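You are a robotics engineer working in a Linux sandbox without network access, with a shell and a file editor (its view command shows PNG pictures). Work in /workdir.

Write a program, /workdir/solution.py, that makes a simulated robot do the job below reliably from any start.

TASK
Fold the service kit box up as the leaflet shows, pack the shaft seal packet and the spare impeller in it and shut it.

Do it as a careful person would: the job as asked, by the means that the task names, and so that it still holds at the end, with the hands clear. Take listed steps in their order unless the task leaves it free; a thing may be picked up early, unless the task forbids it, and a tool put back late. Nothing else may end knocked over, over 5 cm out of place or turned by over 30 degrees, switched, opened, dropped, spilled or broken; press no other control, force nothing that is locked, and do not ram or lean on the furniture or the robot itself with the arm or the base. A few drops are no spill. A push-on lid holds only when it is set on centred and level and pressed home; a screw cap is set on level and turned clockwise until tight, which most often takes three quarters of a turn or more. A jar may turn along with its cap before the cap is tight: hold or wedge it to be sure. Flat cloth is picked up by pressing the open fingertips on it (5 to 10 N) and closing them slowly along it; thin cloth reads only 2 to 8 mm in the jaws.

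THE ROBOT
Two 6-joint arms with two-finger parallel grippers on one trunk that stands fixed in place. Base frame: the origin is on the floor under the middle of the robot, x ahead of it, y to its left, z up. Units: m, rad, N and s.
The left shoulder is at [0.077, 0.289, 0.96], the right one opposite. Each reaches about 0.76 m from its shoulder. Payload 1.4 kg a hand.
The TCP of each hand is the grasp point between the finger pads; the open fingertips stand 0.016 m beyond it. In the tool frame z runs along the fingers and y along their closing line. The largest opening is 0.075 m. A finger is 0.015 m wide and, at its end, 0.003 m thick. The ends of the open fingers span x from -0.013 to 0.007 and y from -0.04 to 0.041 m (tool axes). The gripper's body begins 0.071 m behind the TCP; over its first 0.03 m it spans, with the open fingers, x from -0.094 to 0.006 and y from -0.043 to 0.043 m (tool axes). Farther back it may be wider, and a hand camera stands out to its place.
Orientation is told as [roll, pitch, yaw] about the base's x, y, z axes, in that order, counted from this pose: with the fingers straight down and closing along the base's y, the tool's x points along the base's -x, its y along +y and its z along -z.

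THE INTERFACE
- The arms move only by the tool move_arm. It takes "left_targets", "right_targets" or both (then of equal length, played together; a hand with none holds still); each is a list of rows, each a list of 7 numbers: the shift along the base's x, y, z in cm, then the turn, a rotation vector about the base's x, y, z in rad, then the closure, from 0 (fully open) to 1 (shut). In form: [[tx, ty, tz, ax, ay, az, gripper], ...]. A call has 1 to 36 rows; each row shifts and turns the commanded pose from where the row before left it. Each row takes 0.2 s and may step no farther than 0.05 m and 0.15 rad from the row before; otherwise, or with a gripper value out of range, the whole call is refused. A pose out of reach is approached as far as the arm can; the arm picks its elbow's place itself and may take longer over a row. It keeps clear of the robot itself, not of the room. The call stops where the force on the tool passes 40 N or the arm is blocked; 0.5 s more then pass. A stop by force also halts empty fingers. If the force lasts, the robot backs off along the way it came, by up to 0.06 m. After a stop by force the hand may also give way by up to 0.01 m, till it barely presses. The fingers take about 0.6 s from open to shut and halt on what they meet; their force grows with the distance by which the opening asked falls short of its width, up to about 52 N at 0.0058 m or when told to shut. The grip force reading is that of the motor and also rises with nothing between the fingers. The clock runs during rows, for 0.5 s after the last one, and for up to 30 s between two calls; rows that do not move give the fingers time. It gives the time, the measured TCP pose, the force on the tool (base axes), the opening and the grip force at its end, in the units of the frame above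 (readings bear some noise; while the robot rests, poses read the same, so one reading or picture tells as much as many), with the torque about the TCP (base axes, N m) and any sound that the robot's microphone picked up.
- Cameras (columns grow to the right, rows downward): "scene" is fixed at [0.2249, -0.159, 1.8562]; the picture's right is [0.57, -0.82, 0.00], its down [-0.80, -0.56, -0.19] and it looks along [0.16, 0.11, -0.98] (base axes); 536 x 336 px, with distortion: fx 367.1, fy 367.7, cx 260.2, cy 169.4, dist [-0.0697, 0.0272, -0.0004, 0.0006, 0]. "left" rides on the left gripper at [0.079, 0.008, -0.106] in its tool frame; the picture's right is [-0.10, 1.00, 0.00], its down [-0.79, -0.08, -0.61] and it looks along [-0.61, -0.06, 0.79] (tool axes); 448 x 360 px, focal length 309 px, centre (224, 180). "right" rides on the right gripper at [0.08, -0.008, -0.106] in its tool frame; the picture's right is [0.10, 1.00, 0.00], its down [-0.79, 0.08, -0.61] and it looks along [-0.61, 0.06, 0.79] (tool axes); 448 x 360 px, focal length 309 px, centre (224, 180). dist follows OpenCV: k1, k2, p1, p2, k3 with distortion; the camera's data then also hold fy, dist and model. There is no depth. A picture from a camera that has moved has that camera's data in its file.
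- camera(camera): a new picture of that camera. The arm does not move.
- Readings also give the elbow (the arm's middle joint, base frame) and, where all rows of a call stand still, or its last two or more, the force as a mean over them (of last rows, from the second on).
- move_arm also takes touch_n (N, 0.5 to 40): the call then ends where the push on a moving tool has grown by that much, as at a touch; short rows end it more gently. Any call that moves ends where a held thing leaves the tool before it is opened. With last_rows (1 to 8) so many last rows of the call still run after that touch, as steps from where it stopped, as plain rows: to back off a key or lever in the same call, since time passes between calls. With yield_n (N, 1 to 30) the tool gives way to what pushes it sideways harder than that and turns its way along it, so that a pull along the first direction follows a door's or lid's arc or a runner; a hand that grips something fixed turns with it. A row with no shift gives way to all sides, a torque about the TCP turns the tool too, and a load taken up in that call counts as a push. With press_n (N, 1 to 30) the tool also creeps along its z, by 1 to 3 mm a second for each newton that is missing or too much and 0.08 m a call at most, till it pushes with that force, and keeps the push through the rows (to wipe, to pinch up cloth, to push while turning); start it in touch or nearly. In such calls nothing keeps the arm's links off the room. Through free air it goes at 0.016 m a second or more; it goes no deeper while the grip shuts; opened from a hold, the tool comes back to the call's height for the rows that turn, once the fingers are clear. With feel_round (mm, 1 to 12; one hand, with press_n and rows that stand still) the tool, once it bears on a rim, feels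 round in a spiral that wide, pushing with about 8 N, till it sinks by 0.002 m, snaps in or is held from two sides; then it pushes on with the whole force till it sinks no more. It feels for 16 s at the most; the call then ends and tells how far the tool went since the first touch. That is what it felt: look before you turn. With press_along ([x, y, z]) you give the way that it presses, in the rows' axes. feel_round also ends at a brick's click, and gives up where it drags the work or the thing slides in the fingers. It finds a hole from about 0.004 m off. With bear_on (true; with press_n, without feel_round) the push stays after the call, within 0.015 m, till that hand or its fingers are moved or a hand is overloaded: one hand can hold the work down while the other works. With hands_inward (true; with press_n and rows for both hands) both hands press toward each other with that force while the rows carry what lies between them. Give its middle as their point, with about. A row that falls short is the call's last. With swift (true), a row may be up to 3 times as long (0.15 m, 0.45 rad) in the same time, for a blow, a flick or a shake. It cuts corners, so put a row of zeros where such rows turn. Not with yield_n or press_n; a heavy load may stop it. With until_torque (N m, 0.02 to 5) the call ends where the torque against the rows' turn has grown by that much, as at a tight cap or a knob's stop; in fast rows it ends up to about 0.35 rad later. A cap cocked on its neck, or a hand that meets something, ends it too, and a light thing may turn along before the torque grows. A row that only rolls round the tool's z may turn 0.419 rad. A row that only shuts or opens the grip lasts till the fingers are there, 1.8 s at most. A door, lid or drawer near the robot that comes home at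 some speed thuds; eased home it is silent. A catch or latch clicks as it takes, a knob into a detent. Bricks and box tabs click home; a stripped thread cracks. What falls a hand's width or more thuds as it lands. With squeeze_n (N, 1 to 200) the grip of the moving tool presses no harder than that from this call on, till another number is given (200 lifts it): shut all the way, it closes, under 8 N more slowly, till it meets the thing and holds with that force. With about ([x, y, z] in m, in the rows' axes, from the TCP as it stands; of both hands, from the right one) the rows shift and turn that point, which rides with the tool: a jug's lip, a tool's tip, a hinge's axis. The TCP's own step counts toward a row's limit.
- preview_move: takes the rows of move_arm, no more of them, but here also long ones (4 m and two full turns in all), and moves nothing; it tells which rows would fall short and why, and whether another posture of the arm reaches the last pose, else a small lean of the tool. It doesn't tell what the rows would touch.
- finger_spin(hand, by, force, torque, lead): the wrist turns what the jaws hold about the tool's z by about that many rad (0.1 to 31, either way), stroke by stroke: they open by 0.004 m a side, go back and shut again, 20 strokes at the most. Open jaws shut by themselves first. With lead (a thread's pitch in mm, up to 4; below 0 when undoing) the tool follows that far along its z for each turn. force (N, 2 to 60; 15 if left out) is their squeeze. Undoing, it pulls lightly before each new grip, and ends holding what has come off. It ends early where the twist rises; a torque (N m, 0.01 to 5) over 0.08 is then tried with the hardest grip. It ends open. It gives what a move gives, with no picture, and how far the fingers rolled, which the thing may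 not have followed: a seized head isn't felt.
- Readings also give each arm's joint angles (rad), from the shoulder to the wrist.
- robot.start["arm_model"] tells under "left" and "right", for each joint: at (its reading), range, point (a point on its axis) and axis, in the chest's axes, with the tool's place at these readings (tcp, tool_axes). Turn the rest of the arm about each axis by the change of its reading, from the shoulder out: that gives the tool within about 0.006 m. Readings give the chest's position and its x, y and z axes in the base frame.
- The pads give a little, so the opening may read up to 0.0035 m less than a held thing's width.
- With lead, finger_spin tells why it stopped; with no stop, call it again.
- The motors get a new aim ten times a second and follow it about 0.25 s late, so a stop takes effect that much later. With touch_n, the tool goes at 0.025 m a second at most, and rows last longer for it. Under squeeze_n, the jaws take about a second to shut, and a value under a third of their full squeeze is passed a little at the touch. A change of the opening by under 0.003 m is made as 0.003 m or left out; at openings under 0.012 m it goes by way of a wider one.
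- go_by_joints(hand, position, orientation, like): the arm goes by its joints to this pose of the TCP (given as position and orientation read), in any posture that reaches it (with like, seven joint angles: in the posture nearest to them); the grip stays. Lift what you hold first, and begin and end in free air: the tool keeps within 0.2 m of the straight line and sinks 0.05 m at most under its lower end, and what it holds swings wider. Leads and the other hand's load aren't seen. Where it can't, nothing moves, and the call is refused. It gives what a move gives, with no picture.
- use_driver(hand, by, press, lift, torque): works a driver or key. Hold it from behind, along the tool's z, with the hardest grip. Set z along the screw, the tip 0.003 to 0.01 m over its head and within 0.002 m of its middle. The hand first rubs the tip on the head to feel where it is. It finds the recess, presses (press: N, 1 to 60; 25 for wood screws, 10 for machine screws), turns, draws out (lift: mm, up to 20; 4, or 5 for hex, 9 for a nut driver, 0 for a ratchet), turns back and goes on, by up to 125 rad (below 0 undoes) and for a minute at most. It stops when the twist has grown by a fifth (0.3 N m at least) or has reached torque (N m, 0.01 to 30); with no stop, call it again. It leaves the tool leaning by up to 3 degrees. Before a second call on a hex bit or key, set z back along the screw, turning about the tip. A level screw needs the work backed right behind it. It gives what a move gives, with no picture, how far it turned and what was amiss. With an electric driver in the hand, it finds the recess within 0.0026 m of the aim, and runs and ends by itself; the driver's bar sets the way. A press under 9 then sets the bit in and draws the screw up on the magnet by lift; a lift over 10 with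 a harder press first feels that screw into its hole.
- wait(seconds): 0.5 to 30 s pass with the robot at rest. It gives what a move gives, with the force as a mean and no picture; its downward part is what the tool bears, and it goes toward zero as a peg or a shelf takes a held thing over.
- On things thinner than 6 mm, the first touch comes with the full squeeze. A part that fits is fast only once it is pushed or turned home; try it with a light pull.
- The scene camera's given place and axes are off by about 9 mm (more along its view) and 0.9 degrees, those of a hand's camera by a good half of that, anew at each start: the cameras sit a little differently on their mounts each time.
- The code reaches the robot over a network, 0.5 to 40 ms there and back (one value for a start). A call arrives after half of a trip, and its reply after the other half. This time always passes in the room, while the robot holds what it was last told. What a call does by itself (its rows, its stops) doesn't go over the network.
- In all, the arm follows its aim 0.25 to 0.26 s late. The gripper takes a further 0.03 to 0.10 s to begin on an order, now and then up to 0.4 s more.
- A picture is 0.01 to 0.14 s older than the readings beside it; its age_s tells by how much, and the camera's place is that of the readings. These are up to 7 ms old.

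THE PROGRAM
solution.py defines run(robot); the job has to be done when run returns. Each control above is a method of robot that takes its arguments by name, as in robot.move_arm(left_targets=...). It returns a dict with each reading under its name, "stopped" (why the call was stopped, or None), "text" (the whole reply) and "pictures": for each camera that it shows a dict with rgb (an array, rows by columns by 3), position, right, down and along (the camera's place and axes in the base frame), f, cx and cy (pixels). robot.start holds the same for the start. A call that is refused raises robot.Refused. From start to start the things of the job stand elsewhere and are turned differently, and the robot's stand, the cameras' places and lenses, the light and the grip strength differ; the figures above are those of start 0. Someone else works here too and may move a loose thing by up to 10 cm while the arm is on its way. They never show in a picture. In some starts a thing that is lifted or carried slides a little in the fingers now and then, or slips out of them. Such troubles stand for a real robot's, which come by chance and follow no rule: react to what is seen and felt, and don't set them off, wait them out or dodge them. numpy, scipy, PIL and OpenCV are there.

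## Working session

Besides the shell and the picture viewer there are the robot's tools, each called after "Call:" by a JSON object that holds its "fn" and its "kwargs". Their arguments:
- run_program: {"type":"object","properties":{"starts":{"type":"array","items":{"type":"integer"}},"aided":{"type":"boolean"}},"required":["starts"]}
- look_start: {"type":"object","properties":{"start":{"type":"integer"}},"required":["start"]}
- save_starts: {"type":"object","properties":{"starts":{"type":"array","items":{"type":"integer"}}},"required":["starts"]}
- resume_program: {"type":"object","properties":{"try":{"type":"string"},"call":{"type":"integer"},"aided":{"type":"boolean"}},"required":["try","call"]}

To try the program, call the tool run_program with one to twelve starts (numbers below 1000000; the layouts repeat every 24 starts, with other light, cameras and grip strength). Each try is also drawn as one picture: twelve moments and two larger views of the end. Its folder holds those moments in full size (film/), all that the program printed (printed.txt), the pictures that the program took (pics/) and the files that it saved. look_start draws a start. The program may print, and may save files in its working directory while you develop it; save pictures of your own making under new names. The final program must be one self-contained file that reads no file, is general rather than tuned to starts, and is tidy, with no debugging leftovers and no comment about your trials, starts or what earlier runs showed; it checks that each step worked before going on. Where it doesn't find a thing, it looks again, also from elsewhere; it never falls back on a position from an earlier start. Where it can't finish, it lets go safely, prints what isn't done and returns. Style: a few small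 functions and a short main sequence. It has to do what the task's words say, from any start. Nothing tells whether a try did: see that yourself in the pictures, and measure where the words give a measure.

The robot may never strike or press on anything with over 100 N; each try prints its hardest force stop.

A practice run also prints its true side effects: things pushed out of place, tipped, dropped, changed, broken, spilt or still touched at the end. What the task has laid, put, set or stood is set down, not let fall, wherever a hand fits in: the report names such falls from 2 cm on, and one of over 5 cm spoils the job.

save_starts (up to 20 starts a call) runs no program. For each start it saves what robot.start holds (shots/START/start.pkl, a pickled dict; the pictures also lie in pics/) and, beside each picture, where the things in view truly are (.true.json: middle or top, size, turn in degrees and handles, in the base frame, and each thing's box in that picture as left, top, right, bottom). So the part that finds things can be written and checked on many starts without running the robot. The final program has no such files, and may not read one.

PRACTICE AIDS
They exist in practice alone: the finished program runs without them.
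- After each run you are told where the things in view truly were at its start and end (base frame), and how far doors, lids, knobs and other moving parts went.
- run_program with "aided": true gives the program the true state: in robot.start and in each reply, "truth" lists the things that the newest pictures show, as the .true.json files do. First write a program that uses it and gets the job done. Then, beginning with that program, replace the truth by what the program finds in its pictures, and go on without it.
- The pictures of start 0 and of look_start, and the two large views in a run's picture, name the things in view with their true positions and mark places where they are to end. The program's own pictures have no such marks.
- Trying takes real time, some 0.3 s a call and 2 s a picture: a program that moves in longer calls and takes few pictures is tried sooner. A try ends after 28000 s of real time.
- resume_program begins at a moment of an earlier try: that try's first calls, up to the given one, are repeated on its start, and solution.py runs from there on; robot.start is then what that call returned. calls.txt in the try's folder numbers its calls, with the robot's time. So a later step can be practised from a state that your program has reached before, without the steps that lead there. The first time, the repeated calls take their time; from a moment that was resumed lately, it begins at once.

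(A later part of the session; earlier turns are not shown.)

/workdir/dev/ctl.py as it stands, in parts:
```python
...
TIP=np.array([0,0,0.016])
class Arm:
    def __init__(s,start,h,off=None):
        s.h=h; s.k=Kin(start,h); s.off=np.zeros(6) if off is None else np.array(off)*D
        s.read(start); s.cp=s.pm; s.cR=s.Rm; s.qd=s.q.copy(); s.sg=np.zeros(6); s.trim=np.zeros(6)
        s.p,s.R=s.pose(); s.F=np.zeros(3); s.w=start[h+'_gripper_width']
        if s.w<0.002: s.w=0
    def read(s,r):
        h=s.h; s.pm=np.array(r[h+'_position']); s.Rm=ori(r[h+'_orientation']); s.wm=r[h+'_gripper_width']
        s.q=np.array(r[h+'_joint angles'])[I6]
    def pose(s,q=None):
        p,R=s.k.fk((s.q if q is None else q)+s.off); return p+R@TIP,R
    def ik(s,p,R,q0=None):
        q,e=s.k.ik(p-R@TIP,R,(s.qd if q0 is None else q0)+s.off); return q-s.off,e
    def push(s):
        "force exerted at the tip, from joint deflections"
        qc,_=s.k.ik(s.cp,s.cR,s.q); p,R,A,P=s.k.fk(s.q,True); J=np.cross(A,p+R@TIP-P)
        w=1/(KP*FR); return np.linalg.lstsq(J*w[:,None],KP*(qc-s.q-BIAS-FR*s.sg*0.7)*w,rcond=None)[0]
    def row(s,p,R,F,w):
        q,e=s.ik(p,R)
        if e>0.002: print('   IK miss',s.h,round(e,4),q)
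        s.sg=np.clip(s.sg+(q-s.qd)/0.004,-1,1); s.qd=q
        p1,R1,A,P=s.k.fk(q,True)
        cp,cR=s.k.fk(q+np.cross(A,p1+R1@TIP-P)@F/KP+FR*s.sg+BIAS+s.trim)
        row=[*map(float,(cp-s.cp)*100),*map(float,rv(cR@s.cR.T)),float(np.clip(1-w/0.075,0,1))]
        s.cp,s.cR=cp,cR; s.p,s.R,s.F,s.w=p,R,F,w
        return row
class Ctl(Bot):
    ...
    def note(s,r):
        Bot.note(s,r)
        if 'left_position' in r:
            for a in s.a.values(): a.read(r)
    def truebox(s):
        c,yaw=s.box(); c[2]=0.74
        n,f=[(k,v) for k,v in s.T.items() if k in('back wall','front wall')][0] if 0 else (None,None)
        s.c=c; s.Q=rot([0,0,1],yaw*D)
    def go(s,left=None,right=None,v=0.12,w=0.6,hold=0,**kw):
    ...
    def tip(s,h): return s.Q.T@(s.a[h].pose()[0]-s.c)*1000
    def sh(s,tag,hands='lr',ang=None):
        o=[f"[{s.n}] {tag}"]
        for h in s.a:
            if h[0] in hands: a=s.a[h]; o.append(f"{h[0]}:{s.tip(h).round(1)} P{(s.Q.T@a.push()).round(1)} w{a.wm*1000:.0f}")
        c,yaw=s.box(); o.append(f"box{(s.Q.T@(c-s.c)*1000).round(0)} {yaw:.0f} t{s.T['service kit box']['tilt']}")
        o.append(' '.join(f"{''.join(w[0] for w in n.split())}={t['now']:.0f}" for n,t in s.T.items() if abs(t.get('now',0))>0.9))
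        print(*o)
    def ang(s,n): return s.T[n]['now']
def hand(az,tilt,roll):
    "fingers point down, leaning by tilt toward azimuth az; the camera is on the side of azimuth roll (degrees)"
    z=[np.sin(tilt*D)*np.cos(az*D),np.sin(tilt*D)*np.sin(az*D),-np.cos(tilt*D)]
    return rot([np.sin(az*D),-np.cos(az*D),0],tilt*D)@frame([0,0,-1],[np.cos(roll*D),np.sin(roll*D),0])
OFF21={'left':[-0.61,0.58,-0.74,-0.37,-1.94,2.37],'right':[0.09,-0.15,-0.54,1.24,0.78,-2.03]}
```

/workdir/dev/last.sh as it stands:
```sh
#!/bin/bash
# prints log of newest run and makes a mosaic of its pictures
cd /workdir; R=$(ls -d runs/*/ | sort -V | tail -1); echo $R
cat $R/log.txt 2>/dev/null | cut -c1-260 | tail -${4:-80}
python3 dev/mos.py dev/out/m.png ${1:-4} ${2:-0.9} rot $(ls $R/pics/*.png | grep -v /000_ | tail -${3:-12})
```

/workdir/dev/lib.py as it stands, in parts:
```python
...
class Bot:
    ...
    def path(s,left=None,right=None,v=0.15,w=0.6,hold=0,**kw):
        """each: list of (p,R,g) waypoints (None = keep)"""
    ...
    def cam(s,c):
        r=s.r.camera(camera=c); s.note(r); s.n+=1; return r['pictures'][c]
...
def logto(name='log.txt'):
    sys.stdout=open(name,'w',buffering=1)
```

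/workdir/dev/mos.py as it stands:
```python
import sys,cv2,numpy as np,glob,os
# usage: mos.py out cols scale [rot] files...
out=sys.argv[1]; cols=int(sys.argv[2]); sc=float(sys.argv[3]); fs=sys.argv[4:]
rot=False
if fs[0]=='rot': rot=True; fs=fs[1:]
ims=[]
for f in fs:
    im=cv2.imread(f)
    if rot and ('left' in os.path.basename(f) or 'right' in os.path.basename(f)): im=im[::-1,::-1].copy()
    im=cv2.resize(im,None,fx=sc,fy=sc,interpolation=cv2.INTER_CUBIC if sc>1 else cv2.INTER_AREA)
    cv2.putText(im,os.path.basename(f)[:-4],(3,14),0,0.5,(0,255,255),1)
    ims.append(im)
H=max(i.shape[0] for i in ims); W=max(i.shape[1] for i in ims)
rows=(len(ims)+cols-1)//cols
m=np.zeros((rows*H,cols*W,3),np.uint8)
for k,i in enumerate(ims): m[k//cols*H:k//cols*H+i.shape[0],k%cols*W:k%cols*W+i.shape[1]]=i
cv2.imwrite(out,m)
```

View /workdir/start0/pics/000_scene.png

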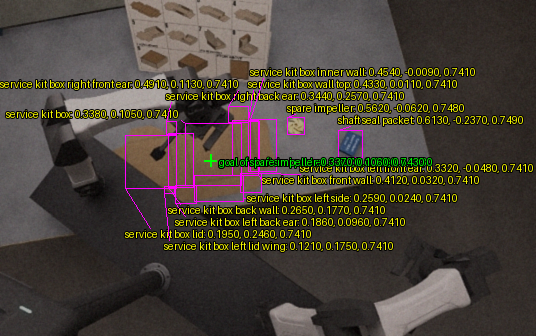

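View /workdir/runs/012_start21/film.png

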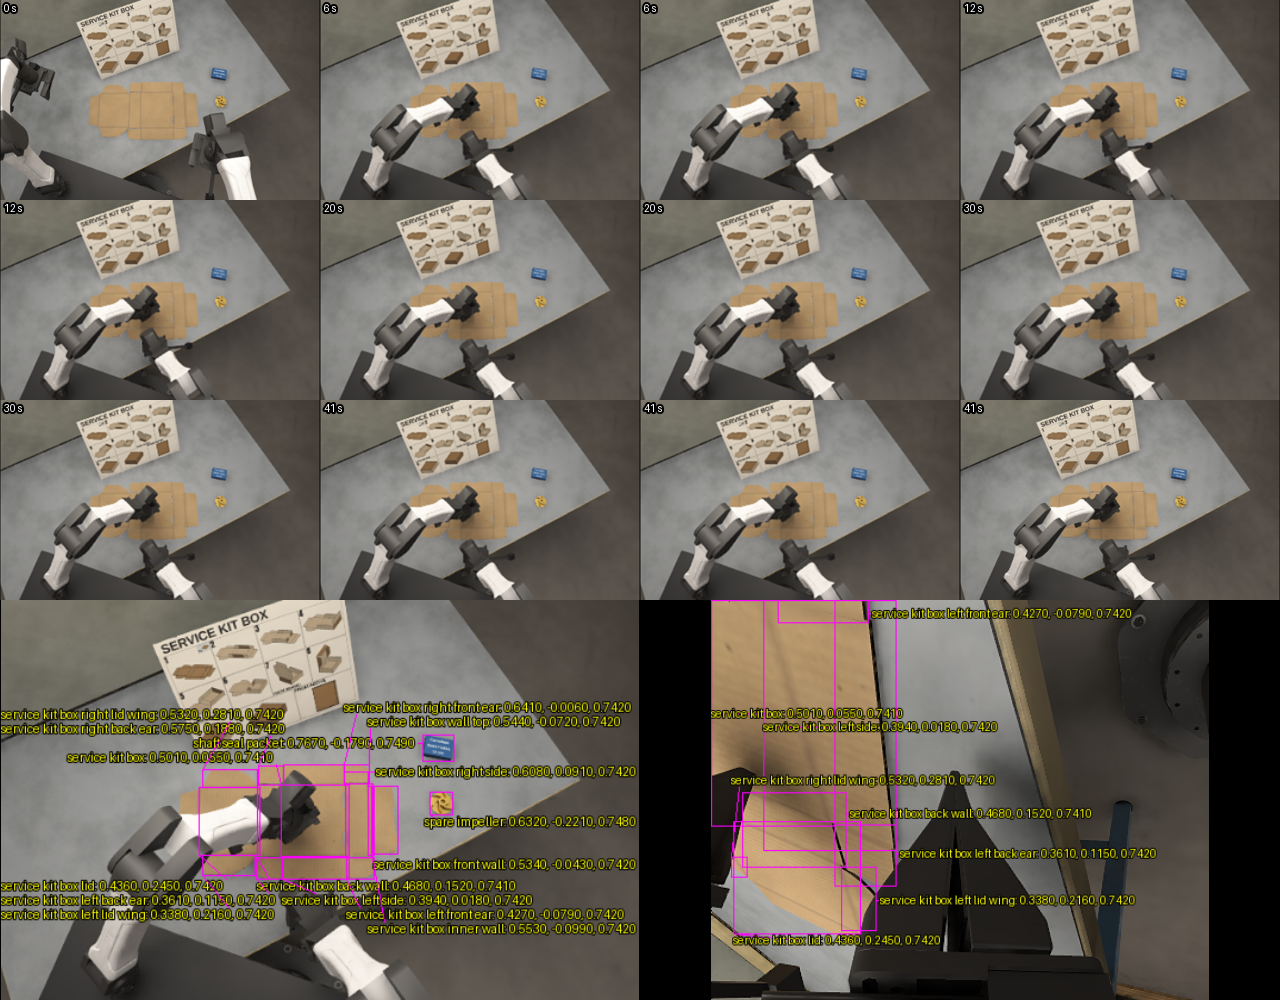

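```bash
cd /workdir; dev/last.sh; cat dev/t3.py; cat dev/vis0.py; cat dev/rect.py
```

```text
runs/012_start21/
[1] above l:[-20.6  40.1  99.4] P[0.  0.1 0.2] w0 r:[-159.4  -19.9   99.5] P[ 0.3  0.2 -0.6] w0 box[0. 0. 1.] 19 t0 
[2] low l:[-21.   40.3  19.2] P[ 0.2 -0.1 -0.6] w0 r:[-154.7  -19.3   18.1] P[-0.  -0.1 -0.2] w0 box[0. 0. 1.] 19 t0 
[3] down l:[-24.8  43.3  -0.2] P[  0.4  -0.  -18.5] w0 r:[-156.1  -19.2    4.2] P[ 2.6  0.3 -7.4] w0 box[0. 0. 1.] 19 t0 
[5] in l:[-28.2  44.2  -1.3] P[ -2.4   0.1 -18.3] w0 r:[-140.3  -18.5    5.3] P[ 8.5  0.3 -8. ] w0 box[0. 0. 1.] 19 t0 
[7] th0 l:[-28.2  44.2  -1.3] P[ -2.4   0.1 -18.3] w0 r:[-139.   -18.4    6.7] P[ 8.4  0.4 -4.1] w0 box[0. 0. 1.] 19 t0 
[8] th3 l:[-28.2  44.2  -1.3] P[ -2.4   0.1 -18.3] w0 r:[-138.7  -18.     7.4] P[ 7.4  0.1 -2.6] w0 box[0. 0. 1.] 19 t0 
[9] th6 l:[-28.2  44.2  -1.3] P[ -2.4   0.1 -18.3] w0 r:[-138.9  -18.7    7.2] P[ 6.2 -0.  -0.9] w0 box[0. 0. 1.] 19 t0 
[10] th9 l:[-28.2  44.2  -1.3] P[ -2.4   0.1 -18.3] w0 r:[-138.8  -18.6    8.1] P[ 5.9 -0.1 -0.8] w0 box[0. 0. 1.] 19 t0 ls=1
[12] th12 l:[-28.2  44.2  -1.3] P[ -2.4   0.1 -18.3] w0 r:[-138.5  -18.5    9.9] P[ 5.6 -0.3 -0.8] w0 box[0. 0. 1.] 19 t0 ls=2
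[14] rel l:[-28.5  44.   -1.3] P[ -2.4   0.1 -18.3] w0 r:[-185.7  -19.4   23.1] P[-0.5  0.1  1.1] w0 box[0. 0. 1.] 19 t0 ls=1
[14] wait l:[-28.6  43.9  -1.3] P[ -2.4   0.1 -18.3] w0 r:[-185.7  -19.4   23.3] P[-0.5  0.1  1.1] w0 box[0. 0. 1.] 19 t0 ls=1
[14] wait l:[-28.6  43.9  -1.3] P[ -2.4   0.1 -18.3] w0 r:[-186.8  -19.2   22.8] P[-0.1 -0.   0.4] w0 box[0. 0. 1.] 19 t0 ls=1
import sys; sys.path.insert(0,'dev')
from vis0 import *
from scipy.optimize import least_squares
d=pickle.load(open('dev/cal21.pkl','rb')); V,E,A,P=pickle.load(open('dev/ba21.pkl','rb'))
X=[x for x in d['data'] if 'pic' in x]; I=[0,1,3,4,5,6]
for h in('left','right'):
  K=Kin(d['start'],h); S=[]
  for x,a in zip(X,A):
    if x['h']!=h: continue
    q=np.array(x['r'][h+'_joint angles'])[I]; p,R,Ax,Pt=K.fk(q,True); pic=x['pic']
    qc,_=K.ik(x['p'],x['R'],q)
    com=p+R@np.array([-0.04,0,-0.11]); masses=[(1.0,(Pt[1]+Pt[2])/2,1),(1.0,(Pt[2]+Pt[3])/2,2),(0.45,Pt[4],3),(0.4,Pt[5],4),(0.7,com,5)]
    tg=np.array([sum(np.cross(c-Pt[j],[0,0,-9.81*m])@Ax[j] for m,c,k in masses if k>=j) for j in range(6)])
    S.append((pic,a,Ax,Pt,R,tg,np.sign(qc-q)))
  for name,use in[('off+mount',[1,0,0,0]),('+sag',[1,1,0,0]),('+sag+signgrav',[1,1,1,0]),('+sag+dir',[1,1,0,1]),('all',[1,1,1,1])]:
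    def cam(z,s):
        pic,a,Ax,Pt,R,tg,sg=s
        dq=z[:6]+use[1]*z[12:18]*tg/np.array([1,6,3,1,1,1])+use[2]*z[18:24]*np.tanh(tg/0.03)+use[3]*z[24:30]*sg
        return np.r_[dq@np.cross(Ax,pic['position']-Pt)+R@z[6:9],dq@Ax+R@z[9:12]]
    sig=np.r_[[0.03]*6,[0.004]*3,[0.008]*3,[0.02]*18]
    def res(z): return np.concatenate([((project(moved(s[0],cam(z,s)),P[s[1][0]])-s[1][1])*s[1][2]).sum(1) for s in S]+[z/sig*2])
    r=least_squares(res,np.zeros(30),loss='soft_l1',f_scale=0.7,x_scale=1e-3)
    print(h,name,'med px',np.median(np.abs(r.fun)).round(2),'90%',np.percentile(np.abs(r.fun),90).round(2),'off',(r.x[:6]/D).round(2),'mount',(r.x[6:9]*1000).round(1),(r.x[9:12]/D).round(2))
    if use[1]: print('     ',(r.x[12:].reshape(3,6)/D).round(2).tolist())
from lib import *
from rect import project
from scipy.ndimage import map_coordinates, gaussian_filter
half=[(0,-185.5),(33,-185.5),(33,-188.7),(69,-188.7),(69,-185.5),(85,-185.5),(85,-136.5),None,(88,-132),(128,-132),(138,-113),(138,-73.2),None,(139.7,-73.2),(139.7,73.2),None,(138,73.2),(138,113),(128,132),(88,132),None,(86,134),(100,144),(112,162),(122,186),(122,250),(86,267),None,(80,274),(70,316.7),(0,316.7)]
slots=[(32,-72),(32,-67.3),(70,-67.3),(70,-72),(32,-72)]
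def samples(half=half,step=3):
    P=[];N=[]
    for poly in(half,slots):
      for a,b in zip(poly[:-1],poly[1:]):
        if a is None or b is None: continue
        a=np.array(a,float);b=np.array(b,float);L=np.linalg.norm(b-a)
        if L<6: continue
        t=(b-a)/L
        for u in np.arange(2.5,L-2,step):
            for m in(1,-1):
                P.append([m*(a+t*u)[0],(a+t*u)[1],3]);N.append([m*t[1],-t[0],0])
    return np.array(P)/1000,np.array(N)
def fingermask(h,w,margin=9):
    cam=dict(position=np.array([0.079,0.008 if h=='left' else -0.008,-0.106]),f=309.1,cx=224,cy=180)
    s=1 if h=='left' else -1
    cam['along']=unit([-0.6095,-0.063*s,0.79]); r=np.array([-0.098*s,0.995,0]); cam['right']=unit(r-cam['along']*(r@cam['along'])); cam['down']=np.cross(cam['along'],cam['right'])
    m=np.zeros((360,448),np.uint8)
    for sg in(1,-1):
        pts=np.array([[x,sg*(w/2+y),z] for x,y,z in[(0.007,0,0.017),(-0.007,0,0.017),(0.007,0.003,0.017),(0.007,0,-0.06),(0.007,0.033,-0.045),(0.007,0.033,-0.06),(-0.07,0,-0.04),(-0.07,0.033,-0.04)]])
        cv2.fillConvexPoly(m,cv2.convexHull(project(cam,pts).astype(np.int32)),1)
    m[290:]=1
    return cv2.dilate(m,cv2.getStructuringElement(cv2.MORPH_ELLIPSE,(2*margin+1,)*2))>0
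def moved(pic,x):
    R=Rot.from_rotvec(x[3:]).as_matrix(); o=dict(pic); o['position']=pic['position']+x[:3]
    for k in('right','down','along'): o[k]=R@pic[k]
    return o
def fit(pic,mask,P,N):
    f=pic['rgb'].astype(float); f=gaussian_filter(f[...,0]-f[...,2],0.8)
    x=np.zeros(6); sig=np.r_[[0.012]*3,[0.06]*3]
    for rng_ in(45,35,25,15,10,6,4,3,3):
        c=moved(pic,x); uv=project(c,P); T=np.cross(N,[0,0,1])
        t=project(c,P+T*1e-4)-uv; n=np.stack([t[:,1],-t[:,0]],1); n/=np.linalg.norm(n,axis=1)[:,None]
        n*=np.sign(((project(c,P+N*1e-4)-uv)*n).sum(1))[:,None]
        s=np.arange(-rng_-2,rng_+2.1,0.5); S=uv[:,None]+n[:,None]*s[None,:,None]
        v=map_coordinates(f,[S[...,1],S[...,0]],order=1); bad=map_coordinates(mask.astype(float),[S[...,1],S[...,0]],order=0,cval=1)>0
        g=v[:,:-4]-v[:,4:]; g[bad[:,:-4]|bad[:,4:]]=0; s=s[2:-2]
        k=(g*(1-0.4*np.abs(s)/rng_)).argmax(1); i=np.arange(len(k)); k=np.clip(k,1,len(s)-2)
        a,b_,c_=g[i,k-1],g[i,k],g[i,k+1]; d=s[k]+0.5*np.clip(0.5*(a-c_)/np.minimum(a-2*b_+c_,-1e-6),-1,1)
        ok=(b_>12)&~bad[:,len(bad[0])//2]&((P-c['position'])@c['along']>0.03)
        J=np.stack([((project(moved(pic,x+1e-5*e),P)-uv)*n).sum(1)/1e-5 for e in np.eye(6)],1)[ok]; d=d[ok]
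        dx=np.zeros(6)
        for it in range(12):
            sc=max(0.5,rng_*(1 if it<2 else 0.2)); w=1/(1+((d-J@dx)/sc)**2)**2/max(1,rng_/3)**2/4
            H=(J.T*w)@J+np.diag(1/sig**2); dx=np.linalg.solve(H,(J.T*w)@d-x/sig**2)
        x=x+dx; r=d-J@dx
    return x,(np.abs(r)<1).sum(),len(r),np.median(np.abs(r)),np.sqrt(np.diag(np.linalg.inv(H)))
import pickle,json,glob,numpy as np,cv2
def project(pic,P):
    d=P-pic['position']; x=d@pic['right']; y=d@pic['down']; z=d@pic['along']
    z=np.where(z>1e-3,z,1e-3)
    x=x/z;y=y/z
    if 'dist' in pic:
        k1,k2,p1,p2,k3=pic['dist']; r2=x*x+y*y; f=1+k1*r2+k2*r2*r2+k3*r2**3
        x,y=x*f+2*p1*x*y+p2*(r2+2*x*x), y*f+p1*(r2+2*y*y)+2*p2*x*y
    return np.stack([pic['f']*x+pic['cx'],pic.get('fy',pic['f'])*y+pic['cy']],-1)
if __name__=='__main__':
    ims=[]
    res=0.004
    X,Y=np.meshgrid(np.arange(1.0,-0.1,-res),np.arange(0.75,-0.45,-res),indexing='ij')
    P=np.stack([X,Y,0*X+0.741],-1)
    for s in range(24):
        pic=pickle.load(open(f'shots/{s}/start.pkl','rb'))['pictures']['scene']
        uv=project(pic,P).astype(np.float32)
        im=cv2.remap(pic['rgb'],uv[...,0],uv[...,1],cv2.INTER_LINEAR)
        px=lambda x,y:(int((0.75-y)/res),int((1.0-x)/res))
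        for y in(0.3,-0.3):
            cv2.circle(im,px(0.06,y),4,(255,0,0),-1); cv2.circle(im,px(0.06,y),int(0.534/res),(255,0,0),1)
        cv2.drawMarker(im,px(0.35,0),(0,255,0),0,8)
        cv2.putText(im,str(s),(5,20),0,0.7,(255,255,0),2)
        ims.append(im)
    cv2.imwrite('dev/out/m.png',np.vstack([np.hstack(ims[i*6:i*6+6]) for i in range(4)])[...,::-1])
```

```bash
cd /workdir; cat > solution.py <<'EOF'
import sys; sys.path.insert(0,'/workdir/dev')
from ctl import *
def run(robot):
    logto()
    b=Ctl(robot,OFF21); b.truebox()
    RL=hand(-120,25,60); RR=hand(20,25,-90)
    RL=hand(-60,10,60)
    b.go(left=dict(p=[30,40,100],R=RL,w=0),right=dict(p=[-160,-20,100],R=RR,w=0)); b.sh('above')
    b.go(left=dict(p=[30,40,20]),right=dict(p=[-155,-20,20]),v=0.06,hold=1); b.sh('low')
    b.go(left=[dict(p=[30,40,3]),dict(F=[0,0,-18])],right=[dict(p=[-155,-20,5]),dict(F=[0,0,-3])],v=0.03,hold=1); b.sh('down')
    b.cam('right'); b.truebox()
    b.go(right=[dict(p=[-141,-20,5],F=[2,0,-3]),dict(F=[6,0,-3])],left=[{},dict(F=[-3,0,-18])],v=0.02,hold=1); b.sh('in')
    b.cam('right'); b.truebox()
    d=b.tip('right')-[-140,0,1.5]
    def arc(th): return np.array([-np.cos(th*D),0,np.sin(th*D)]),np.array([np.sin(th*D),0,np.cos(th*D)])
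    for th in(0,3,6,9,12,16,20,25,30,40,50,60,70):
        e,t=arc(th)
        N=7 if th<35 else 3
        b.go(right=dict(p=np.array([-86.5,0,1.5])+53.5*e+d,F=-N*e+t*1.5),v=0.02,hold=1); 
        if th in(9,30,60,90): b.cam('right')
        b.sh(f'th{th}')
        if th>15 and b.ang('left side')<2: break
    b.go(right=dict(F=[0,0,0])); b.go(right=dict(p=b.tip('right')+[-45,0,0]),v=0.04,hold=3); b.cam('right'); b.sh('rel')
    for i in range(2): b.note(robot.wait(seconds=10)); b.sh('wait')
    b.cam('right')
EOF
```

```text
(no output)
```

Call:
{"fn": "run_program", "kwargs": {"starts": [21], "aided": true}}

```text
start 21: the program ran to its end; ended at 45 s after 19 calls; force stops 0; side effects: kit box is still touched; picture: runs/013_start21/film.png
truly, at the start (base frame, m): service kit box middle [0.501, 0.055, 0.741], turned 19.0 degrees; shaft seal packet middle [0.767, -0.179, 0.749], turned -83.0 degrees; service kit box inside top [0.5, 0.056, 0.743], turned 19.0 degrees; spare impeller middle [0.632, -0.221, 0.748], turned -42.0 degrees; service kit box lid flap middle [0.407, 0.334, 0.741], turned to 0.0 degrees (shut 90.0, open 0.0); service kit box left front ear middle [0.426, -0.079, 0.741], turned to -0.0 degrees (shut 90.0, open 0.0); service kit box lid middle [0.436, 0.245, 0.741], turned to 0.0 degrees (shut 90.0, open 0.0); service kit box left side middle [0.393, 0.018, 0.741], turned to -0.0 degrees (shut 90.0, open 0.0); service kit box left lid wing middle [0.339, 0.216, 0.741], turned to 0.0 degrees (shut 90.0, open 0.0); service kit box right lid wing middle [0.532, 0.281, 0.741], turned to 0.0 degrees (shut 90.0, open 0.0); service kit box inner wall middle [0.552, -0.1, 0.741], turned to -0.0 degrees (shut 90.0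, open 0.0); service kit box wall top middle [0.543, -0.072, 0.741], turned to -0.0 degrees (shut 90.0, open 0.0); service kit box front wall middle [0.534, -0.043, 0.741], turned to -0.0 degrees (shut 90.0, open 0.0); service kit box left back ear middle [0.361, 0.116, 0.741], turned to 0.0 degrees (shut 90.0, open 0.0); service kit box back wall middle [0.468, 0.152, 0.741], turned to -0.0 degrees (shut 90.0, open 0.0); service kit box right back ear middle [0.575, 0.188, 0.741], turned to 0.0 degrees (shut 90.0, open 0.0)
truly, at the end (base frame, m): service kit box middle [0.501, 0.055, 0.741], turned 19.0 degrees; shaft seal packet middle [0.767, -0.179, 0.749], turned -83.0 degrees; service kit box inside top [0.5, 0.056, 0.743], turned 19.0 degrees; spare impeller middle [0.632, -0.221, 0.748], turned -42.0 degrees; service kit box back wall middle [0.468, 0.152, 0.741], turned to 0.1 degrees (shut 90.0, open 0.0); service kit box left side middle [0.394, 0.018, 0.742], turned to 0.0 degrees (shut 90.0, open 0.0); service kit box right side middle [0.608, 0.091, 0.742], turned to 0.1 degrees (shut 90.0, open 0.0); service kit box left front ear middle [0.427, -0.079, 0.742], turned to 0.0 degrees (shut 90.0, open 0.0); service kit box right back ear middle [0.575, 0.188, 0.742], turned to 0.1 degrees (shut 90.0, open 0.0); service kit box left back ear middle [0.361, 0.115, 0.742], turned to 0.1 degrees (shut 90.0, open 0.0); service kit box front wall middle [0.534, -0.043, 0.742], turned to 0.0 degrees (shut 90.0, open 0.0); service kit box lid middle [0.436, 0.245, 0.742], turned to -0.1 degrees (shut 90.0, open 0.0); service kit box right lid wing middle [0.532, 0.281, 0.742], turned to 0.0 degrees (shut 90.0, open 0.0); service kit box right front ear middle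 [0.641, -0.006, 0.742], turned to -0.0 degrees (shut 90.0, open 0.0); service kit box wall top middle [0.544, -0.072, 0.742], turned to -0.0 degrees (shut 90.0, open 0.0); service kit box left lid wing middle [0.338, 0.215, 0.742], turned to -0.0 degrees (shut 90.0, open 0.0)
truly, parts that move: service kit box lid flap turns from 90 (shut) to 0 (open) degrees: 0 at the start, 0 to 0 on the way, 0 at the end; service kit box left front ear turns from 90 (shut) to 0 (open) degrees: -0 at the start, -0 to -0 on the way, 0 at the end; service kit box lid turns from 90 (shut) to 0 (open) degrees: 0 at the start, -0.1 to 0 on the way, -0.1 at the end; service kit box left side turns from 90 (shut) to 0 (open) degrees: -0 at the start, -0 to -0 on the way, 0 at the end; service kit box left lid wing turns from 90 (shut) to 0 (open) degrees: 0 at the start, 0 to 0 on the way, -0 at the end; service kit box right lid wing turns from 90 (shut) to 0 (open) degrees: 0 at the start, 0 to 0 on the way, 0 at the end; service kit box inner wall turns from 90 (shut) to 0 (open) degrees: -0 at the start, -0 to -0 on the way, -0 at the end; service kit box wall top turns from 90 (shut) to 0 (open) degrees: -0 at the start, -0 to -0 on the way, -0 at the end
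```

```bash
cd /workdir; dev/last.sh
```

```text
runs/013_start21/
[1] above l:[ 28.9  40.6 100. ] P[-0.  -0.2  0.5] w0 r:[-159.   -19.8   98.7] P[-0.1  0.2  0.5] w0 box[0. 0. 1.] 19 t0 
[2] low l:[28.7 39.2 19.9] P[ 0.3 -0.  -0.6] w0 r:[-155.7  -19.2   18. ] P[ 0.5 -0.1 -0.8] w0 box[0. 0. 1.] 19 t0 
[3] down l:[23.6 40.8 -1.6] P[  0.3   0.2 -17.8] w0 r:[-156.3  -19.2    4.1] P[ 0.8 -0.1 -4.1] w0 box[0. 0. 1.] 19 t0 
[5] in l:[21.5 41.  -1.7] P[ -2.3   0.2 -18.5] w0 r:[-116.   -14.9   15.4] P[1.4 0.  0.3] w0 box[0. 0. 1.] 19 t0 
[7] th0 l:[21.5 41.  -1.7] P[ -2.3   0.2 -18.5] w0 r:[-61.4  -2.9  55.1] P[-0.9 -0.5  1.6] w0 box[0. 0. 1.] 19 t0 
   ! 8 ['right hand out of reach, approached as far as the arm can: row 1 (row 1: the arm would meet the other arm; short by 0.006 m and 0.017 rad)']
   stopped: None
[8] th3 l:[21.5 41.  -1.7] P[ -2.3   0.2 -18.5] w0 r:[-61.1  -2.7  56.2] P[0.  0.2 0.3] w0 box[0. 0. 1.] 19 t0 
   ! 9 ['right hand out of reach, approached as far as the arm can: row 1 (row 1: the arm would meet the other arm; short by 0.003 m and 0.017 rad)']
   stopped: None
[9] th6 l:[21.5 41.  -1.7] P[ -2.3   0.2 -18.5] w0 r:[-61.1  -2.7  56.2] P[ 1.1  0.2 -1.7] w0 box[0. 0. 1.] 19 t0 
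[11] th9 l:[21.5 41.  -1.7] P[ -2.3   0.2 -18.5] w0 r:[-69.1  -9.8  68.7] P[-0.   0.6  0.1] w0 box[0. 0. 1.] 19 t0 
[12] th12 l:[21.5 41.  -1.7] P[ -2.3   0.2 -18.5] w0 r:[-69.6  -9.6  71.2] P[ 0.1  0.5 -0.5] w0 box[0. 0. 1.] 19 t0 
[13] th16 l:[21.5 41.  -1.7] P[ -2.3   0.2 -18.5] w0 r:[-71.4 -10.8  71.1] P[ 0.4  0.5 -0.8] w0 box[0. 0. 1.] 19 t0 
[16] rel l:[21.5 41.  -1.7] P[ -2.3   0.2 -18.5] w0 r:[-142.   -16.3   49.2] P[-2.1  0.3  2.2] w0 box[0. 0. 1.] 19 t0 
[16] wait l:[21.4 41.2 -2.2] P[ -2.3   0.2 -18.6] w0 r:[-142.7  -15.7   49.4] P[-1.3  0.3  1.3] w0 box[0. 0. 1.] 19 t0 
[16] wait l:[21.4 41.2 -2.2] P[ -2.3   0.2 -18.6] w0 r:[-143.8  -16.4   48.6] P[-1.3  0.3  1.4] w0 box[0. 0. 1.] 19 t0 
```

```bash
cd /workdir; python3 - <<'EOF'
s=open('dev/ctl.py').read()
s=s.replace("s.read(start); s.cp=s.pm","s.o=TIP.copy(); s.read(start); s.cp=s.pm")
s=s.replace("return p+R@TIP,R","return p+R@s.o,R").replace("p-R@TIP,R","p-R@s.o,R").replace("p+R@TIP-P","p+R@s.o-P").replace("p1+R1@TIP-P","p1+R1@s.o-P")
s=s.replace("    def ik(s,p,R,q0=None):","    def point(s,o):\n        o=np.array(o)/1000; s.p=s.p+s.R@(o-s.o); s.o=o\n    def ik(s,p,R,q0=None):")
open('dev/ctl.py','w').write(s)
EOF
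cat > solution.py <<'EOF'
import sys; sys.path.insert(0,'/workdir/dev')
from ctl import *
def run(robot):
    logto()
    b=Ctl(robot,OFF21); b.truebox()
    RR=hand(0,12,-90); RL=hand(-60,20,90)
    sg=-np.sign(RR[0,1]); b.a['right'].point([0,sg*37.5,16]); print(sg)
    b.go(left=dict(p=[40,60,100],R=RL,w=0),right=dict(p=[-160,-40,100],R=RR,w=75)); b.sh('above')
    b.go(left=dict(p=[40,60,20]),right=dict(p=[-155,-40,20]),v=0.06,hold=1); b.sh('low')
    b.go(left=[dict(p=[40,60,3]),dict(F=[0,0,-18])],right=[dict(p=[-155,-40,3]),dict(F=[0,0,-4])],v=0.03,hold=1); b.sh('down')
    b.cam('right'); b.truebox()
    b.go(right=[dict(p=[-141,-40,3],F=[3,0,-4]),dict(F=[8,0,-4])],left=[{},dict(F=[-3,0,-18])],v=0.02,hold=1); b.sh('in')
    b.cam('right'); b.truebox()
    d=b.tip('right')-[-140,0,1.5]
    if d[0]>8: return
    def arc(th): return np.array([-np.cos(th*D),0,np.sin(th*D)]),np.array([np.sin(th*D),0,np.cos(th*D)])
    for th in(0,3,6,9,12,16,20,25,30,40,50,60):
        e,t=arc(th)
        N=6 if th<35 else 3
        b.go(right=dict(p=np.array([-86.5,0,1.5])+53.5*e+d,F=-N*e+t*1.0),v=0.02,hold=1); 
        if th in(9,30,60,90): b.cam('right')
        b.sh(f'th{th}')
        if th>15 and b.ang('left side')<2: break
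    b.go(right=dict(F=[0,0,0])); b.go(right=dict(p=b.tip('right')+[-25,0,0]),v=0.04,hold=3); b.cam('right'); b.sh('rel')
    for i in range(2): b.note(robot.wait(seconds=10)); b.sh('wait')
    b.cam('right')
EOF
```

```text
(no output)
```

Call:
{"fn": "run_program", "kwargs": {"starts": [21], "aided": true}}

```text
start 21: the program ran to its end; ended at 39 s after 19 calls; force stops 0; side effects: kit box is still touched; picture: runs/014_start21/film.png
truly, at the start (base frame, m): service kit box middle [0.501, 0.055, 0.741], turned 19.0 degrees; shaft seal packet middle [0.767, -0.179, 0.749], turned -83.0 degrees; service kit box inside top [0.5, 0.056, 0.743], turned 19.0 degrees; spare impeller middle [0.632, -0.221, 0.748], turned -42.0 degrees; service kit box lid flap middle [0.407, 0.334, 0.741], turned to 0.0 degrees (shut 90.0, open 0.0); service kit box left front ear middle [0.426, -0.079, 0.741], turned to -0.0 degrees (shut 90.0, open 0.0); service kit box lid middle [0.436, 0.245, 0.741], turned to 0.0 degrees (shut 90.0, open 0.0); service kit box left side middle [0.393, 0.018, 0.741], turned to -0.0 degrees (shut 90.0, open 0.0); service kit box left lid wing middle [0.339, 0.216, 0.741], turned to 0.0 degrees (shut 90.0, open 0.0); service kit box right lid wing middle [0.532, 0.281, 0.741], turned to 0.0 degrees (shut 90.0, open 0.0); service kit box inner wall middle [0.552, -0.1, 0.741], turned to -0.0 degrees (shut 90.0, open 0.0); service kit box wall top middle [0.543, -0.072, 0.741], turned to -0.0 degrees (shut 90.0, open 0.0); service kit box front wall middle [0.534, -0.043, 0.741], turned to -0.0 degrees (shut 90.0, open 0.0); service kit box left back ear middle [0.361, 0.116, 0.741], turned to 0.0 degrees (shut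 90.0, open 0.0); service kit box back wall middle [0.468, 0.152, 0.741], turned to -0.0 degrees (shut 90.0, open 0.0); service kit box right back ear middle [0.575, 0.188, 0.741], turned to 0.0 degrees (shut 90.0, open 0.0)
truly, at the end (base frame, m): service kit box middle [0.501, 0.055, 0.741], turned 19.0 degrees; shaft seal packet middle [0.767, -0.179, 0.749], turned -83.0 degrees; service kit box inside top [0.5, 0.056, 0.743], turned 19.0 degrees; spare impeller middle [0.632, -0.221, 0.748], turned -42.0 degrees; service kit box left side middle [0.393, 0.018, 0.742], turned to 0.0 degrees (shut 90.0, open 0.0); service kit box back wall middle [0.468, 0.152, 0.741], turned to 0.1 degrees (shut 90.0, open 0.0); service kit box left front ear middle [0.426, -0.079, 0.742], turned to -0.0 degrees (shut 90.0, open 0.0); service kit box right back ear middle [0.575, 0.188, 0.742], turned to 0.1 degrees (shut 90.0, open 0.0); service kit box right side middle [0.608, 0.091, 0.742], turned to 0.1 degrees (shut 90.0, open 0.0); service kit box lid middle [0.437, 0.245, 0.742], turned to -0.1 degrees (shut 90.0, open 0.0); service kit box front wall middle [0.534, -0.043, 0.742], turned to -0.0 degrees (shut 90.0, open 0.0); service kit box left back ear middle [0.361, 0.116, 0.742], turned to 0.1 degrees (shut 90.0, open 0.0); service kit box right lid wing middle [0.532, 0.281, 0.741], turned to 0.0 degrees (shut 90.0, open 0.0); service kit box wall top middle [0.543, -0.072, 0.742], turned to -0.0 degrees (shut 90.0, open 0.0); service kit box inner wall middle [0.553, -0.1, 0.742], turned to -0.0 degrees (shut 90.0, open 0.0); service kit box left lid wing middle [0.339, 0.216, 0.742], turned to -0.0 degrees (shut 90.0, open 0.0)
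truly, parts that move: service kit box lid flap turns from 90 (shut) to 0 (open) degrees: 0 at the start, 0 to 0 on the way, 0 at the end; service kit box left front ear turns from 90 (shut) to 0 (open) degrees: -0 at the start, -0 to -0 on the way, -0 at the end; service kit box lid turns from 90 (shut) to 0 (open) degrees: 0 at the start, -0.1 to 0 on the way, -0.1 at the end; service kit box left side turns from 90 (shut) to 0 (open) degrees: -0 at the start, -0 to -0 on the way, 0 at the end; service kit box left lid wing turns from 90 (shut) to 0 (open) degrees: 0 at the start, 0 to 0 on the way, -0 at the end; service kit box right lid wing turns from 90 (shut) to 0 (open) degrees: 0 at the start, 0 to 0 on the way, 0 at the end; service kit box inner wall turns from 90 (shut) to 0 (open) degrees: -0 at the start, -0 to -0 on the way, -0 at the end; service kit box wall top turns from 90 (shut) to 0 (open) degrees: -0 at the start, -0 to -0 on the way, -0 at the end
```

```bash
cd /workdir; dev/last.sh
```

```text
runs/014_start21/
1.0
[1] above l:[40.9 59.  99.8] P[ 0.3 -0.3 -0.7] w0 r:[-160.   -40.4   99.1] P[ 0.4  0.2 -1.2] w75 box[0. 0. 1.] 19 t0 
[2] low l:[38.5 60.6 18.7] P[ 0.1 -0.1 -0.3] w0 r:[-155.8  -40.2   19. ] P[ 0.3 -0.1 -1.7] w75 box[0. 0. 1.] 19 t0 
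[3] down l:[34.4 61.3 -0.5] P[  0.3   0.  -18.3] w0 r:[-155.   -39.6    4.2] P[ 0.5 -0.1 -6.5] w75 box[0. 0. 1.] 19 t0 
   ! 5 ['right hand out of reach, approached as far as the arm can: row 4 (row 4: the arm would meet the other arm; short by 0.008 m and 0.017 rad)']
   stopped: None
[5] in l:[34.6 61.1 -0.4] P[-0.1  0.5  1.3] w0 r:[-153.8  -40.1    4.4] P[ 0.2  0.1 -0.1] w75 box[0. 0. 1.] 19 t0 
   ! 7 ['right hand out of reach, approached as far as the arm can: row 1 (row 1: the arm would meet the other arm; short by 0.018 m and 0.052 rad)']
   stopped: None
[7] th0 l:[34.6 61.1 -0.4] P[-0.1  0.5  1.3] w0 r:[-153.8  -40.1    4.4] P[ 0.2  0.1 -0.1] w75 box[0. 0. 1.] 19 t0 
   ! 8 ['right hand out of reach, approached as far as the arm can: row 1 (row 1: the arm would meet the other arm; short by 0.019 m and 0.052 rad)']
   stopped: None
[8] th3 l:[34.6 61.1 -0.4] P[-0.1  0.5  1.3] w0 r:[-153.8  -40.1    4.4] P[ 0.2 -0.1 -1.4] w75 box[0. 0. 1.] 19 t0 
   ! 9 ['right hand out of reach, approached as far as the arm can: row 1 (row 1: the arm would meet the other arm; short by 0.026 m and 0.07 rad)']
   stopped: None
[9] th6 l:[34.6 61.1 -0.4] P[-0.1  0.5  1.3] w0 r:[-153.5  -40.7    4.3] P[ 0.2  0.  -1.4] w75 box[0. 0. 1.] 19 t0 
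   ! 10 ['right hand out of reach, approached as far as the arm can: row 1 (row 1: the arm would meet the other arm; short by 0.028 m and 0.07 rad)']
   stopped: None
[11] th9 l:[34.6 61.1 -0.4] P[-0.1  0.5  1.3] w0 r:[-152.8  -40.3    4.7] P[ 0.2 -0.  -1.8] w75 box[0. 0. 1.] 19 t0 
   ! 12 ['right hand out of reach, approached as far as the arm can: row 1 (row 1: the arm would meet the other arm; short by 0.028 m and 0.07 rad)']
   stopped: None
[12] th12 l:[34.6 61.1 -0.4] P[-0.1  0.5  1.3] w0 r:[-152.8  -40.3    4.7] P[ 0.2 -0.1 -1.8] w75 box[0. 0. 1.] 19 t0 
   ! 13 ['right hand out of reach, approached as far as the arm can: row 1 (row 1: the arm would meet the other arm; short by 0.024 m and 0.07 rad)']
   stopped: None
[13] th16 l:[34.6 61.1 -0.4] P[-0.1  0.5  1.3] w0 r:[-153.2  -40.5    3.9] P[ 0.2  0.  -1.4] w75 box[0. 0. 1.] 19 t0 
   ! 14 ['right hand out of reach, approached as far as the arm can: row 1 (row 1: the arm would meet the other arm; short by 0.009 m and 0.017 rad)']
   stopped: None
[16] rel l:[34.4 61.3 -0.5] P[-0.1  0.4  1.2] w0 r:[-155.3  -38.2    4.4] P[-3.   0.9  3.1] w75 box[0. 0. 1.] 19 t0 
[16] wait l:[34.1 61.6 -1.4] P[-0.2  0.4  1.5] w0 r:[-154.7  -38.2    4.9] P[-3.1  0.9  3.1] w75 box[0. 0. 1.] 19 t0 
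[16] wait l:[34.1 61.6 -1.4] P[-0.2  0.4  1.5] w0 r:[-154.9  -38.3    4.5] P[-3.2  0.9  3.4] w75 box[0. 0. 1.] 19 t0 
```

```bash
cd /workdir; cat > solution.py <<'EOF'
import sys; sys.path.insert(0,'/workdir/dev')
from ctl import *
def run(robot):
    logto()
    b=Ctl(robot,OFF21); b.truebox(); h='left'; a=b.a[h]
    H=lambda t: hand(0,t,-90)
    sg=np.sign(H(0)[0,1])
    a.point([0,sg*37.5,16])
    b.go(left=dict(p=[-74,0,80],R=H(4),w=75)); b.sh('above','l')
    b.go(left=dict(p=[-74,0,15]),v=0.06,hold=1); b.sh('low','l')
    b.go(left=[dict(p=[-74,0,1]),dict(F=[0,0,-12])],v=0.03,hold=1); b.sh('down','l')
    b.cam('left'); b.truebox()
    a.point([0,sg*31,16]); 
    b.go(left=dict(p=[-75,0,1],w=62),hold=1,squeeze_n=7); b.sh('close','l')
    b.go(left=dict(w=0),hold=5,squeeze_n=7); b.sh('sq','l'); print(b.last['left_grasp_force'])
    b.cam('left')
    for t in(0,-4,-8,-12,-16,-20,-25,-30):
        b.go(left=dict(R=H(t)),w=0.2,hold=1); b.sh(f't{t}','l')
        if t in(-12,-30): b.cam('left')
    b.go(left=dict(w=75),hold=4); b.cam('left'); b.sh('open','l')
    for i in range(2): b.note(robot.wait(seconds=10)); b.sh('wait','l')
EOF
```

```text
(no output)
```

Call:
{"fn": "run_program", "kwargs": {"starts": [21], "aided": true}}

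```text
start 21: the program ran to its end; ended at 50 s after 21 calls; force stops 0; side effects: kit box left side is still touched; picture: runs/015_start21/film.png
truly, at the start (base frame, m): service kit box middle [0.501, 0.055, 0.741], turned 19.0 degrees; shaft seal packet middle [0.767, -0.179, 0.749], turned -83.0 degrees; service kit box inside top [0.5, 0.056, 0.743], turned 19.0 degrees; spare impeller middle [0.632, -0.221, 0.748], turned -42.0 degrees; service kit box lid flap middle [0.407, 0.334, 0.741], turned to 0.0 degrees (shut 90.0, open 0.0); service kit box left front ear middle [0.426, -0.079, 0.741], turned to -0.0 degrees (shut 90.0, open 0.0); service kit box lid middle [0.436, 0.245, 0.741], turned to 0.0 degrees (shut 90.0, open 0.0); service kit box left side middle [0.393, 0.018, 0.741], turned to -0.0 degrees (shut 90.0, open 0.0); service kit box left lid wing middle [0.339, 0.216, 0.741], turned to 0.0 degrees (shut 90.0, open 0.0); service kit box right lid wing middle [0.532, 0.281, 0.741], turned to 0.0 degrees (shut 90.0, open 0.0); service kit box inner wall middle [0.552, -0.1, 0.741], turned to -0.0 degrees (shut 90.0, open 0.0); service kit box wall top middle [0.543, -0.072, 0.741], turned to -0.0 degrees (shut 90.0, open 0.0); service kit box front wall middle [0.534, -0.043, 0.741], turned to -0.0 degrees (shut 90.0, open 0.0); service kit box left back ear middle [0.361, 0.116, 0.741], turned to 0.0 degrees (shut 90.0, open 0.0); service kit box back wall middle [0.468, 0.152, 0.741], turned to -0.0 degrees (shut 90.0, open 0.0); service kit box right back ear middle [0.575, 0.188, 0.741], turned to 0.0 degrees (shut 90.0, open 0.0)
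truly, at the end (base frame, m): service kit box middle [0.49, 0.055, 0.741], turned 17.0 degrees; shaft seal packet middle [0.767, -0.179, 0.749], turned -83.0 degrees; service kit box inside top [0.489, 0.056, 0.743], turned 17.0 degrees; spare impeller middle [0.632, -0.221, 0.748], turned -42.0 degrees; service kit box left side middle [0.382, 0.021, 0.741], turned to 0.0 degrees (shut 90.0, open 0.0); service kit box left back ear middle [0.351, 0.119, 0.742], turned to 0.1 degrees (shut 90.0, open 0.0); service kit box left front ear middle [0.412, -0.077, 0.742], turned to 0.2 degrees (shut 90.0, open 0.0); service kit box back wall middle [0.459, 0.153, 0.742], turned to 0.0 degrees (shut 90.0, open 0.0); service kit box front wall middle [0.52, -0.044, 0.742], turned to 0.1 degrees (shut 90.0, open 0.0); service kit box wall top middle [0.529, -0.073, 0.742], turned to -0.0 degrees (shut 90.0, open 0.0); service kit box left lid wing middle [0.331, 0.219, 0.742], turned to 0.0 degrees (shut 90.0, open 0.0); service kit box inner wall middle [0.538, -0.101, 0.742], turned to -0.0 degrees (shut 90.0, open 0.0); service kit box lid middle [0.429, 0.247, 0.742], turned to -0.0 degrees (shut 90.0, open 0.0); service kit box right side middle [0.598, 0.088, 0.742], turned to -0.0 degrees (shut 90.0, open 0.0); service kit box right back ear middle [0.567, 0.186, 0.742], turned to 0.1 degrees (shut 90.0, open 0.0); service kit box right front ear middle [0.628, -0.01, 0.742], turned to 0.0 degrees (shut 90.0, open 0.0)
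truly, parts that move: service kit box lid flap turns from 90 (shut) to 0 (open) degrees: 0 at the start, 0 to 0 on the way, 0 at the end; service kit box left front ear turns from 90 (shut) to 0 (open) degrees: -0 at the start, -0 to 0.2 on the way, 0.2 at the end; service kit box lid turns from 90 (shut) to 0 (open) degrees: 0 at the start, 0 to 0 on the way, -0 at the end; service kit box left side turns from 90 (shut) to 0 (open) degrees: -0 at the start, -0 to -0 on the way, 0 at the end; service kit box left lid wing turns from 90 (shut) to 0 (open) degrees: 0 at the start, 0 to 0 on the way, 0 at the end; service kit box right lid wing turns from 90 (shut) to 0 (open) degrees: 0 at the start, 0 to 0 on the way, 0 at the end; service kit box inner wall turns from 90 (shut) to 0 (open) degrees: -0 at the start, -0 to -0 on the way, -0 at the end; service kit box wall top turns from 90 (shut) to 0 (open) degrees: -0 at the start, -0 to -0 on the way, -0 at the end
```

```bash
cd /workdir; dev/last.sh 3 1
```

```text
runs/015_start21/
   IK miss left 0.0071 [0.4953 0.3753 1.9002 0.8244 1.6469 2.0181]
   IK miss left 0.04 [0.5589 0.4297 1.8485 0.8254 1.6528 2.0181]
   IK miss left 0.0716 [0.6158 0.4887 1.7863 0.8327 1.658  2.0181]
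   IK miss left 0.1019 [0.6666 0.5518 1.7136 0.8467 1.6625 2.0181]
[1] above l:[-97.   -7.3  77.2] P[-0.  -0.1 -0.2] w75 box[0. 0. 1.] 19 t0 
   IK miss left 0.1019 [0.6666 0.5705 1.7312 0.8104 1.6625 2.0181]
   IK miss left 0.1019 [0.6666 0.5905 1.7471 0.7746 1.6625 2.0181]
   IK miss left 0.1019 [0.6666 0.6117 1.7611 0.7394 1.6625 2.0181]
   IK miss left 0.1019 [0.6666 0.6341 1.7734 0.7047 1.6625 2.0181]
   IK miss left 0.1019 [0.6666 0.6577 1.7839 0.6706 1.6625 2.0181]
   IK miss left 0.1019 [0.6666 0.6823 1.7927 0.6372 1.6625 2.0181]
[2] low l:[-96.7  -7.5  12.1] P[-0.1 -0.1 -0.5] w75 box[0. 0. 1.] 19 t0 
   IK miss left 0.1019 [0.6666 0.6933 1.7959 0.623  1.6625 2.0181]
   IK miss left 0.1019 [0.6666 0.7044 1.7988 0.609  1.6625 2.0181]
   IK miss left 0.1019 [0.6666 0.7158 1.8014 0.595  1.6625 2.0181]
   IK miss left 0.1019 [0.6666 0.7158 1.8014 0.595  1.6625 2.0181]
   IK miss left 0.1019 [0.6666 0.7158 1.8014 0.595  1.6625 2.0181]
   IK miss left 0.1019 [0.6666 0.7158 1.8014 0.595  1.6625 2.0181]
   IK miss left 0.1019 [0.6666 0.7158 1.8014 0.595  1.6625 2.0181]
   IK miss left 0.1019 [0.6666 0.7158 1.8014 0.595  1.6625 2.0181]
[3] down l:[-100.2   -5.     1.7] P[  1.   -1.8 -17. ] w75 box[0. 0. 1.] 19 t0 
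   IK miss left 0.0996 [0.6555 0.7237 1.7839 0.6039 1.6621 2.0181]
[5] close l:[-104.7   -1.3   -0.2] P[  1.5  -1.7 -17.1] w63 box[-1. -1.  1.] 18 t0 
   IK miss left 0.0996 [0.6555 0.7237 1.7839 0.6039 1.6621 2.0181]
[6] sq l:[-101.6   -2.3   -0.5] P[  1.2  -1.5 -16.2] w41 box[-7.  1.  1.] 18 t0 
10.1
   IK miss left 0.0972 [0.643  0.7354 1.7545 0.641  1.6329 2.0181]
   IK miss left 0.0948 [0.6305 0.7483 1.7239 0.6786 1.6043 2.0181]
[8] t0 l:[-100.6   -2.1   -0.2] P[  0.5  -0.5 -12.9] w40 box[-7.  1.  1.] 18 t0 
   IK miss left 0.0922 [0.6183 0.7626 1.6921 0.7167 1.5761 2.0181]
   IK miss left 0.0895 [0.6062 0.7781 1.6591 0.7556 1.5485 2.0181]
[9] t-4 l:[-95.5  -4.1  -0.3] P[  0.1  -0.1 -11.6] w27 box[-8.  2.  1.] 18 t0 
   IK miss left 0.0868 [0.5943 0.795  1.6248 0.7951 1.5213 2.0181]
   IK miss left 0.084 [0.5826 0.8131 1.5893 0.8353 1.4948 2.0181]
[10] t-8 l:[-90.2  -5.5  -2.5] P[ -0.5   0.4 -10.3] w8 box[-11.   3.   1.] 17 t0 
   IK miss left 0.0811 [0.5711 0.8326 1.5523 0.8763 1.4688 2.0181]
   IK miss left 0.0781 [0.5598 0.8534 1.5139 0.9182 1.4433 2.0181]
[11] t-12 l:[-88.9  -5.6  -3.9] P[-0.5  1.  -8.5] w0 box[-13.   3.   1.] 17 t0 
   IK miss left 0.075 [0.5487 0.8756 1.4739 0.961  1.4184 2.0181]
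   IK miss left 0.0718 [0.5379 0.8991 1.4323 1.0048 1.3941 2.0181]
[13] t-16 l:[-87.9  -4.7  -5.4] P[-0.4  1.  -8.1] w0 box[-13.   3.   1.] 17 t0 
   IK miss left 0.0685 [0.5274 0.9241 1.3889 1.0496 1.3705 2.0181]
   IK miss left 0.0652 [0.5171 0.9506 1.3436 1.0957 1.3474 2.0181]
[14] t-20 l:[-88.4  -3.8  -7.1] P[-0.   1.1 -7.6] w0 box[-13.   3.   1.] 17 t0 
   IK miss left 0.0623 [0.5086 0.9739 1.3042 1.135  1.3286 2.0181]
   IK miss left 0.0594 [0.5004 0.9983 1.2633 1.1753 1.3103 2.0181]
   IK miss left 0.0564 [0.4924 1.0239 1.2205 1.2167 1.2924 2.0181]
[15] t-25 l:[-88.2  -3.2  -9. ] P[ 0.6  1.2 -6.8] w0 box[-13.   3.   1.] 17 t0 
   IK miss left 0.0533 [0.4845 1.0509 1.1757 1.2593 1.2749 2.0181]
   IK miss left 0.0502 [0.4768 1.0792 1.1287 1.3032 1.2579 2.0181]
   IK miss left 0.047 [0.4693 1.1092 1.0791 1.3487 1.2413 2.0181]
[16] t-30 l:[-88.7  -2.2 -10.9] P[ 1.2  1.  -7. ] w0 box[-13.   3.   1.] 17 t0 
   IK miss left 0.047 [0.4693 1.1092 1.0791 1.3487 1.2413 2.0181]
[19] open l:[-116.1    4.3    7.4] P[  3.2  -0.  -14.7] w74 box[-12.   3.   1.] 17 t0 
[19] wait l:[-116.     4.5    7.3] P[  3.2  -0.  -14.7] w74 box[-12.   3.   1.] 17 t0 
[19] wait l:[-116.1    4.6    6.8] P[  3.2   0.  -14.6] w74 box[-10.   4.   1.] 17 t0 
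```

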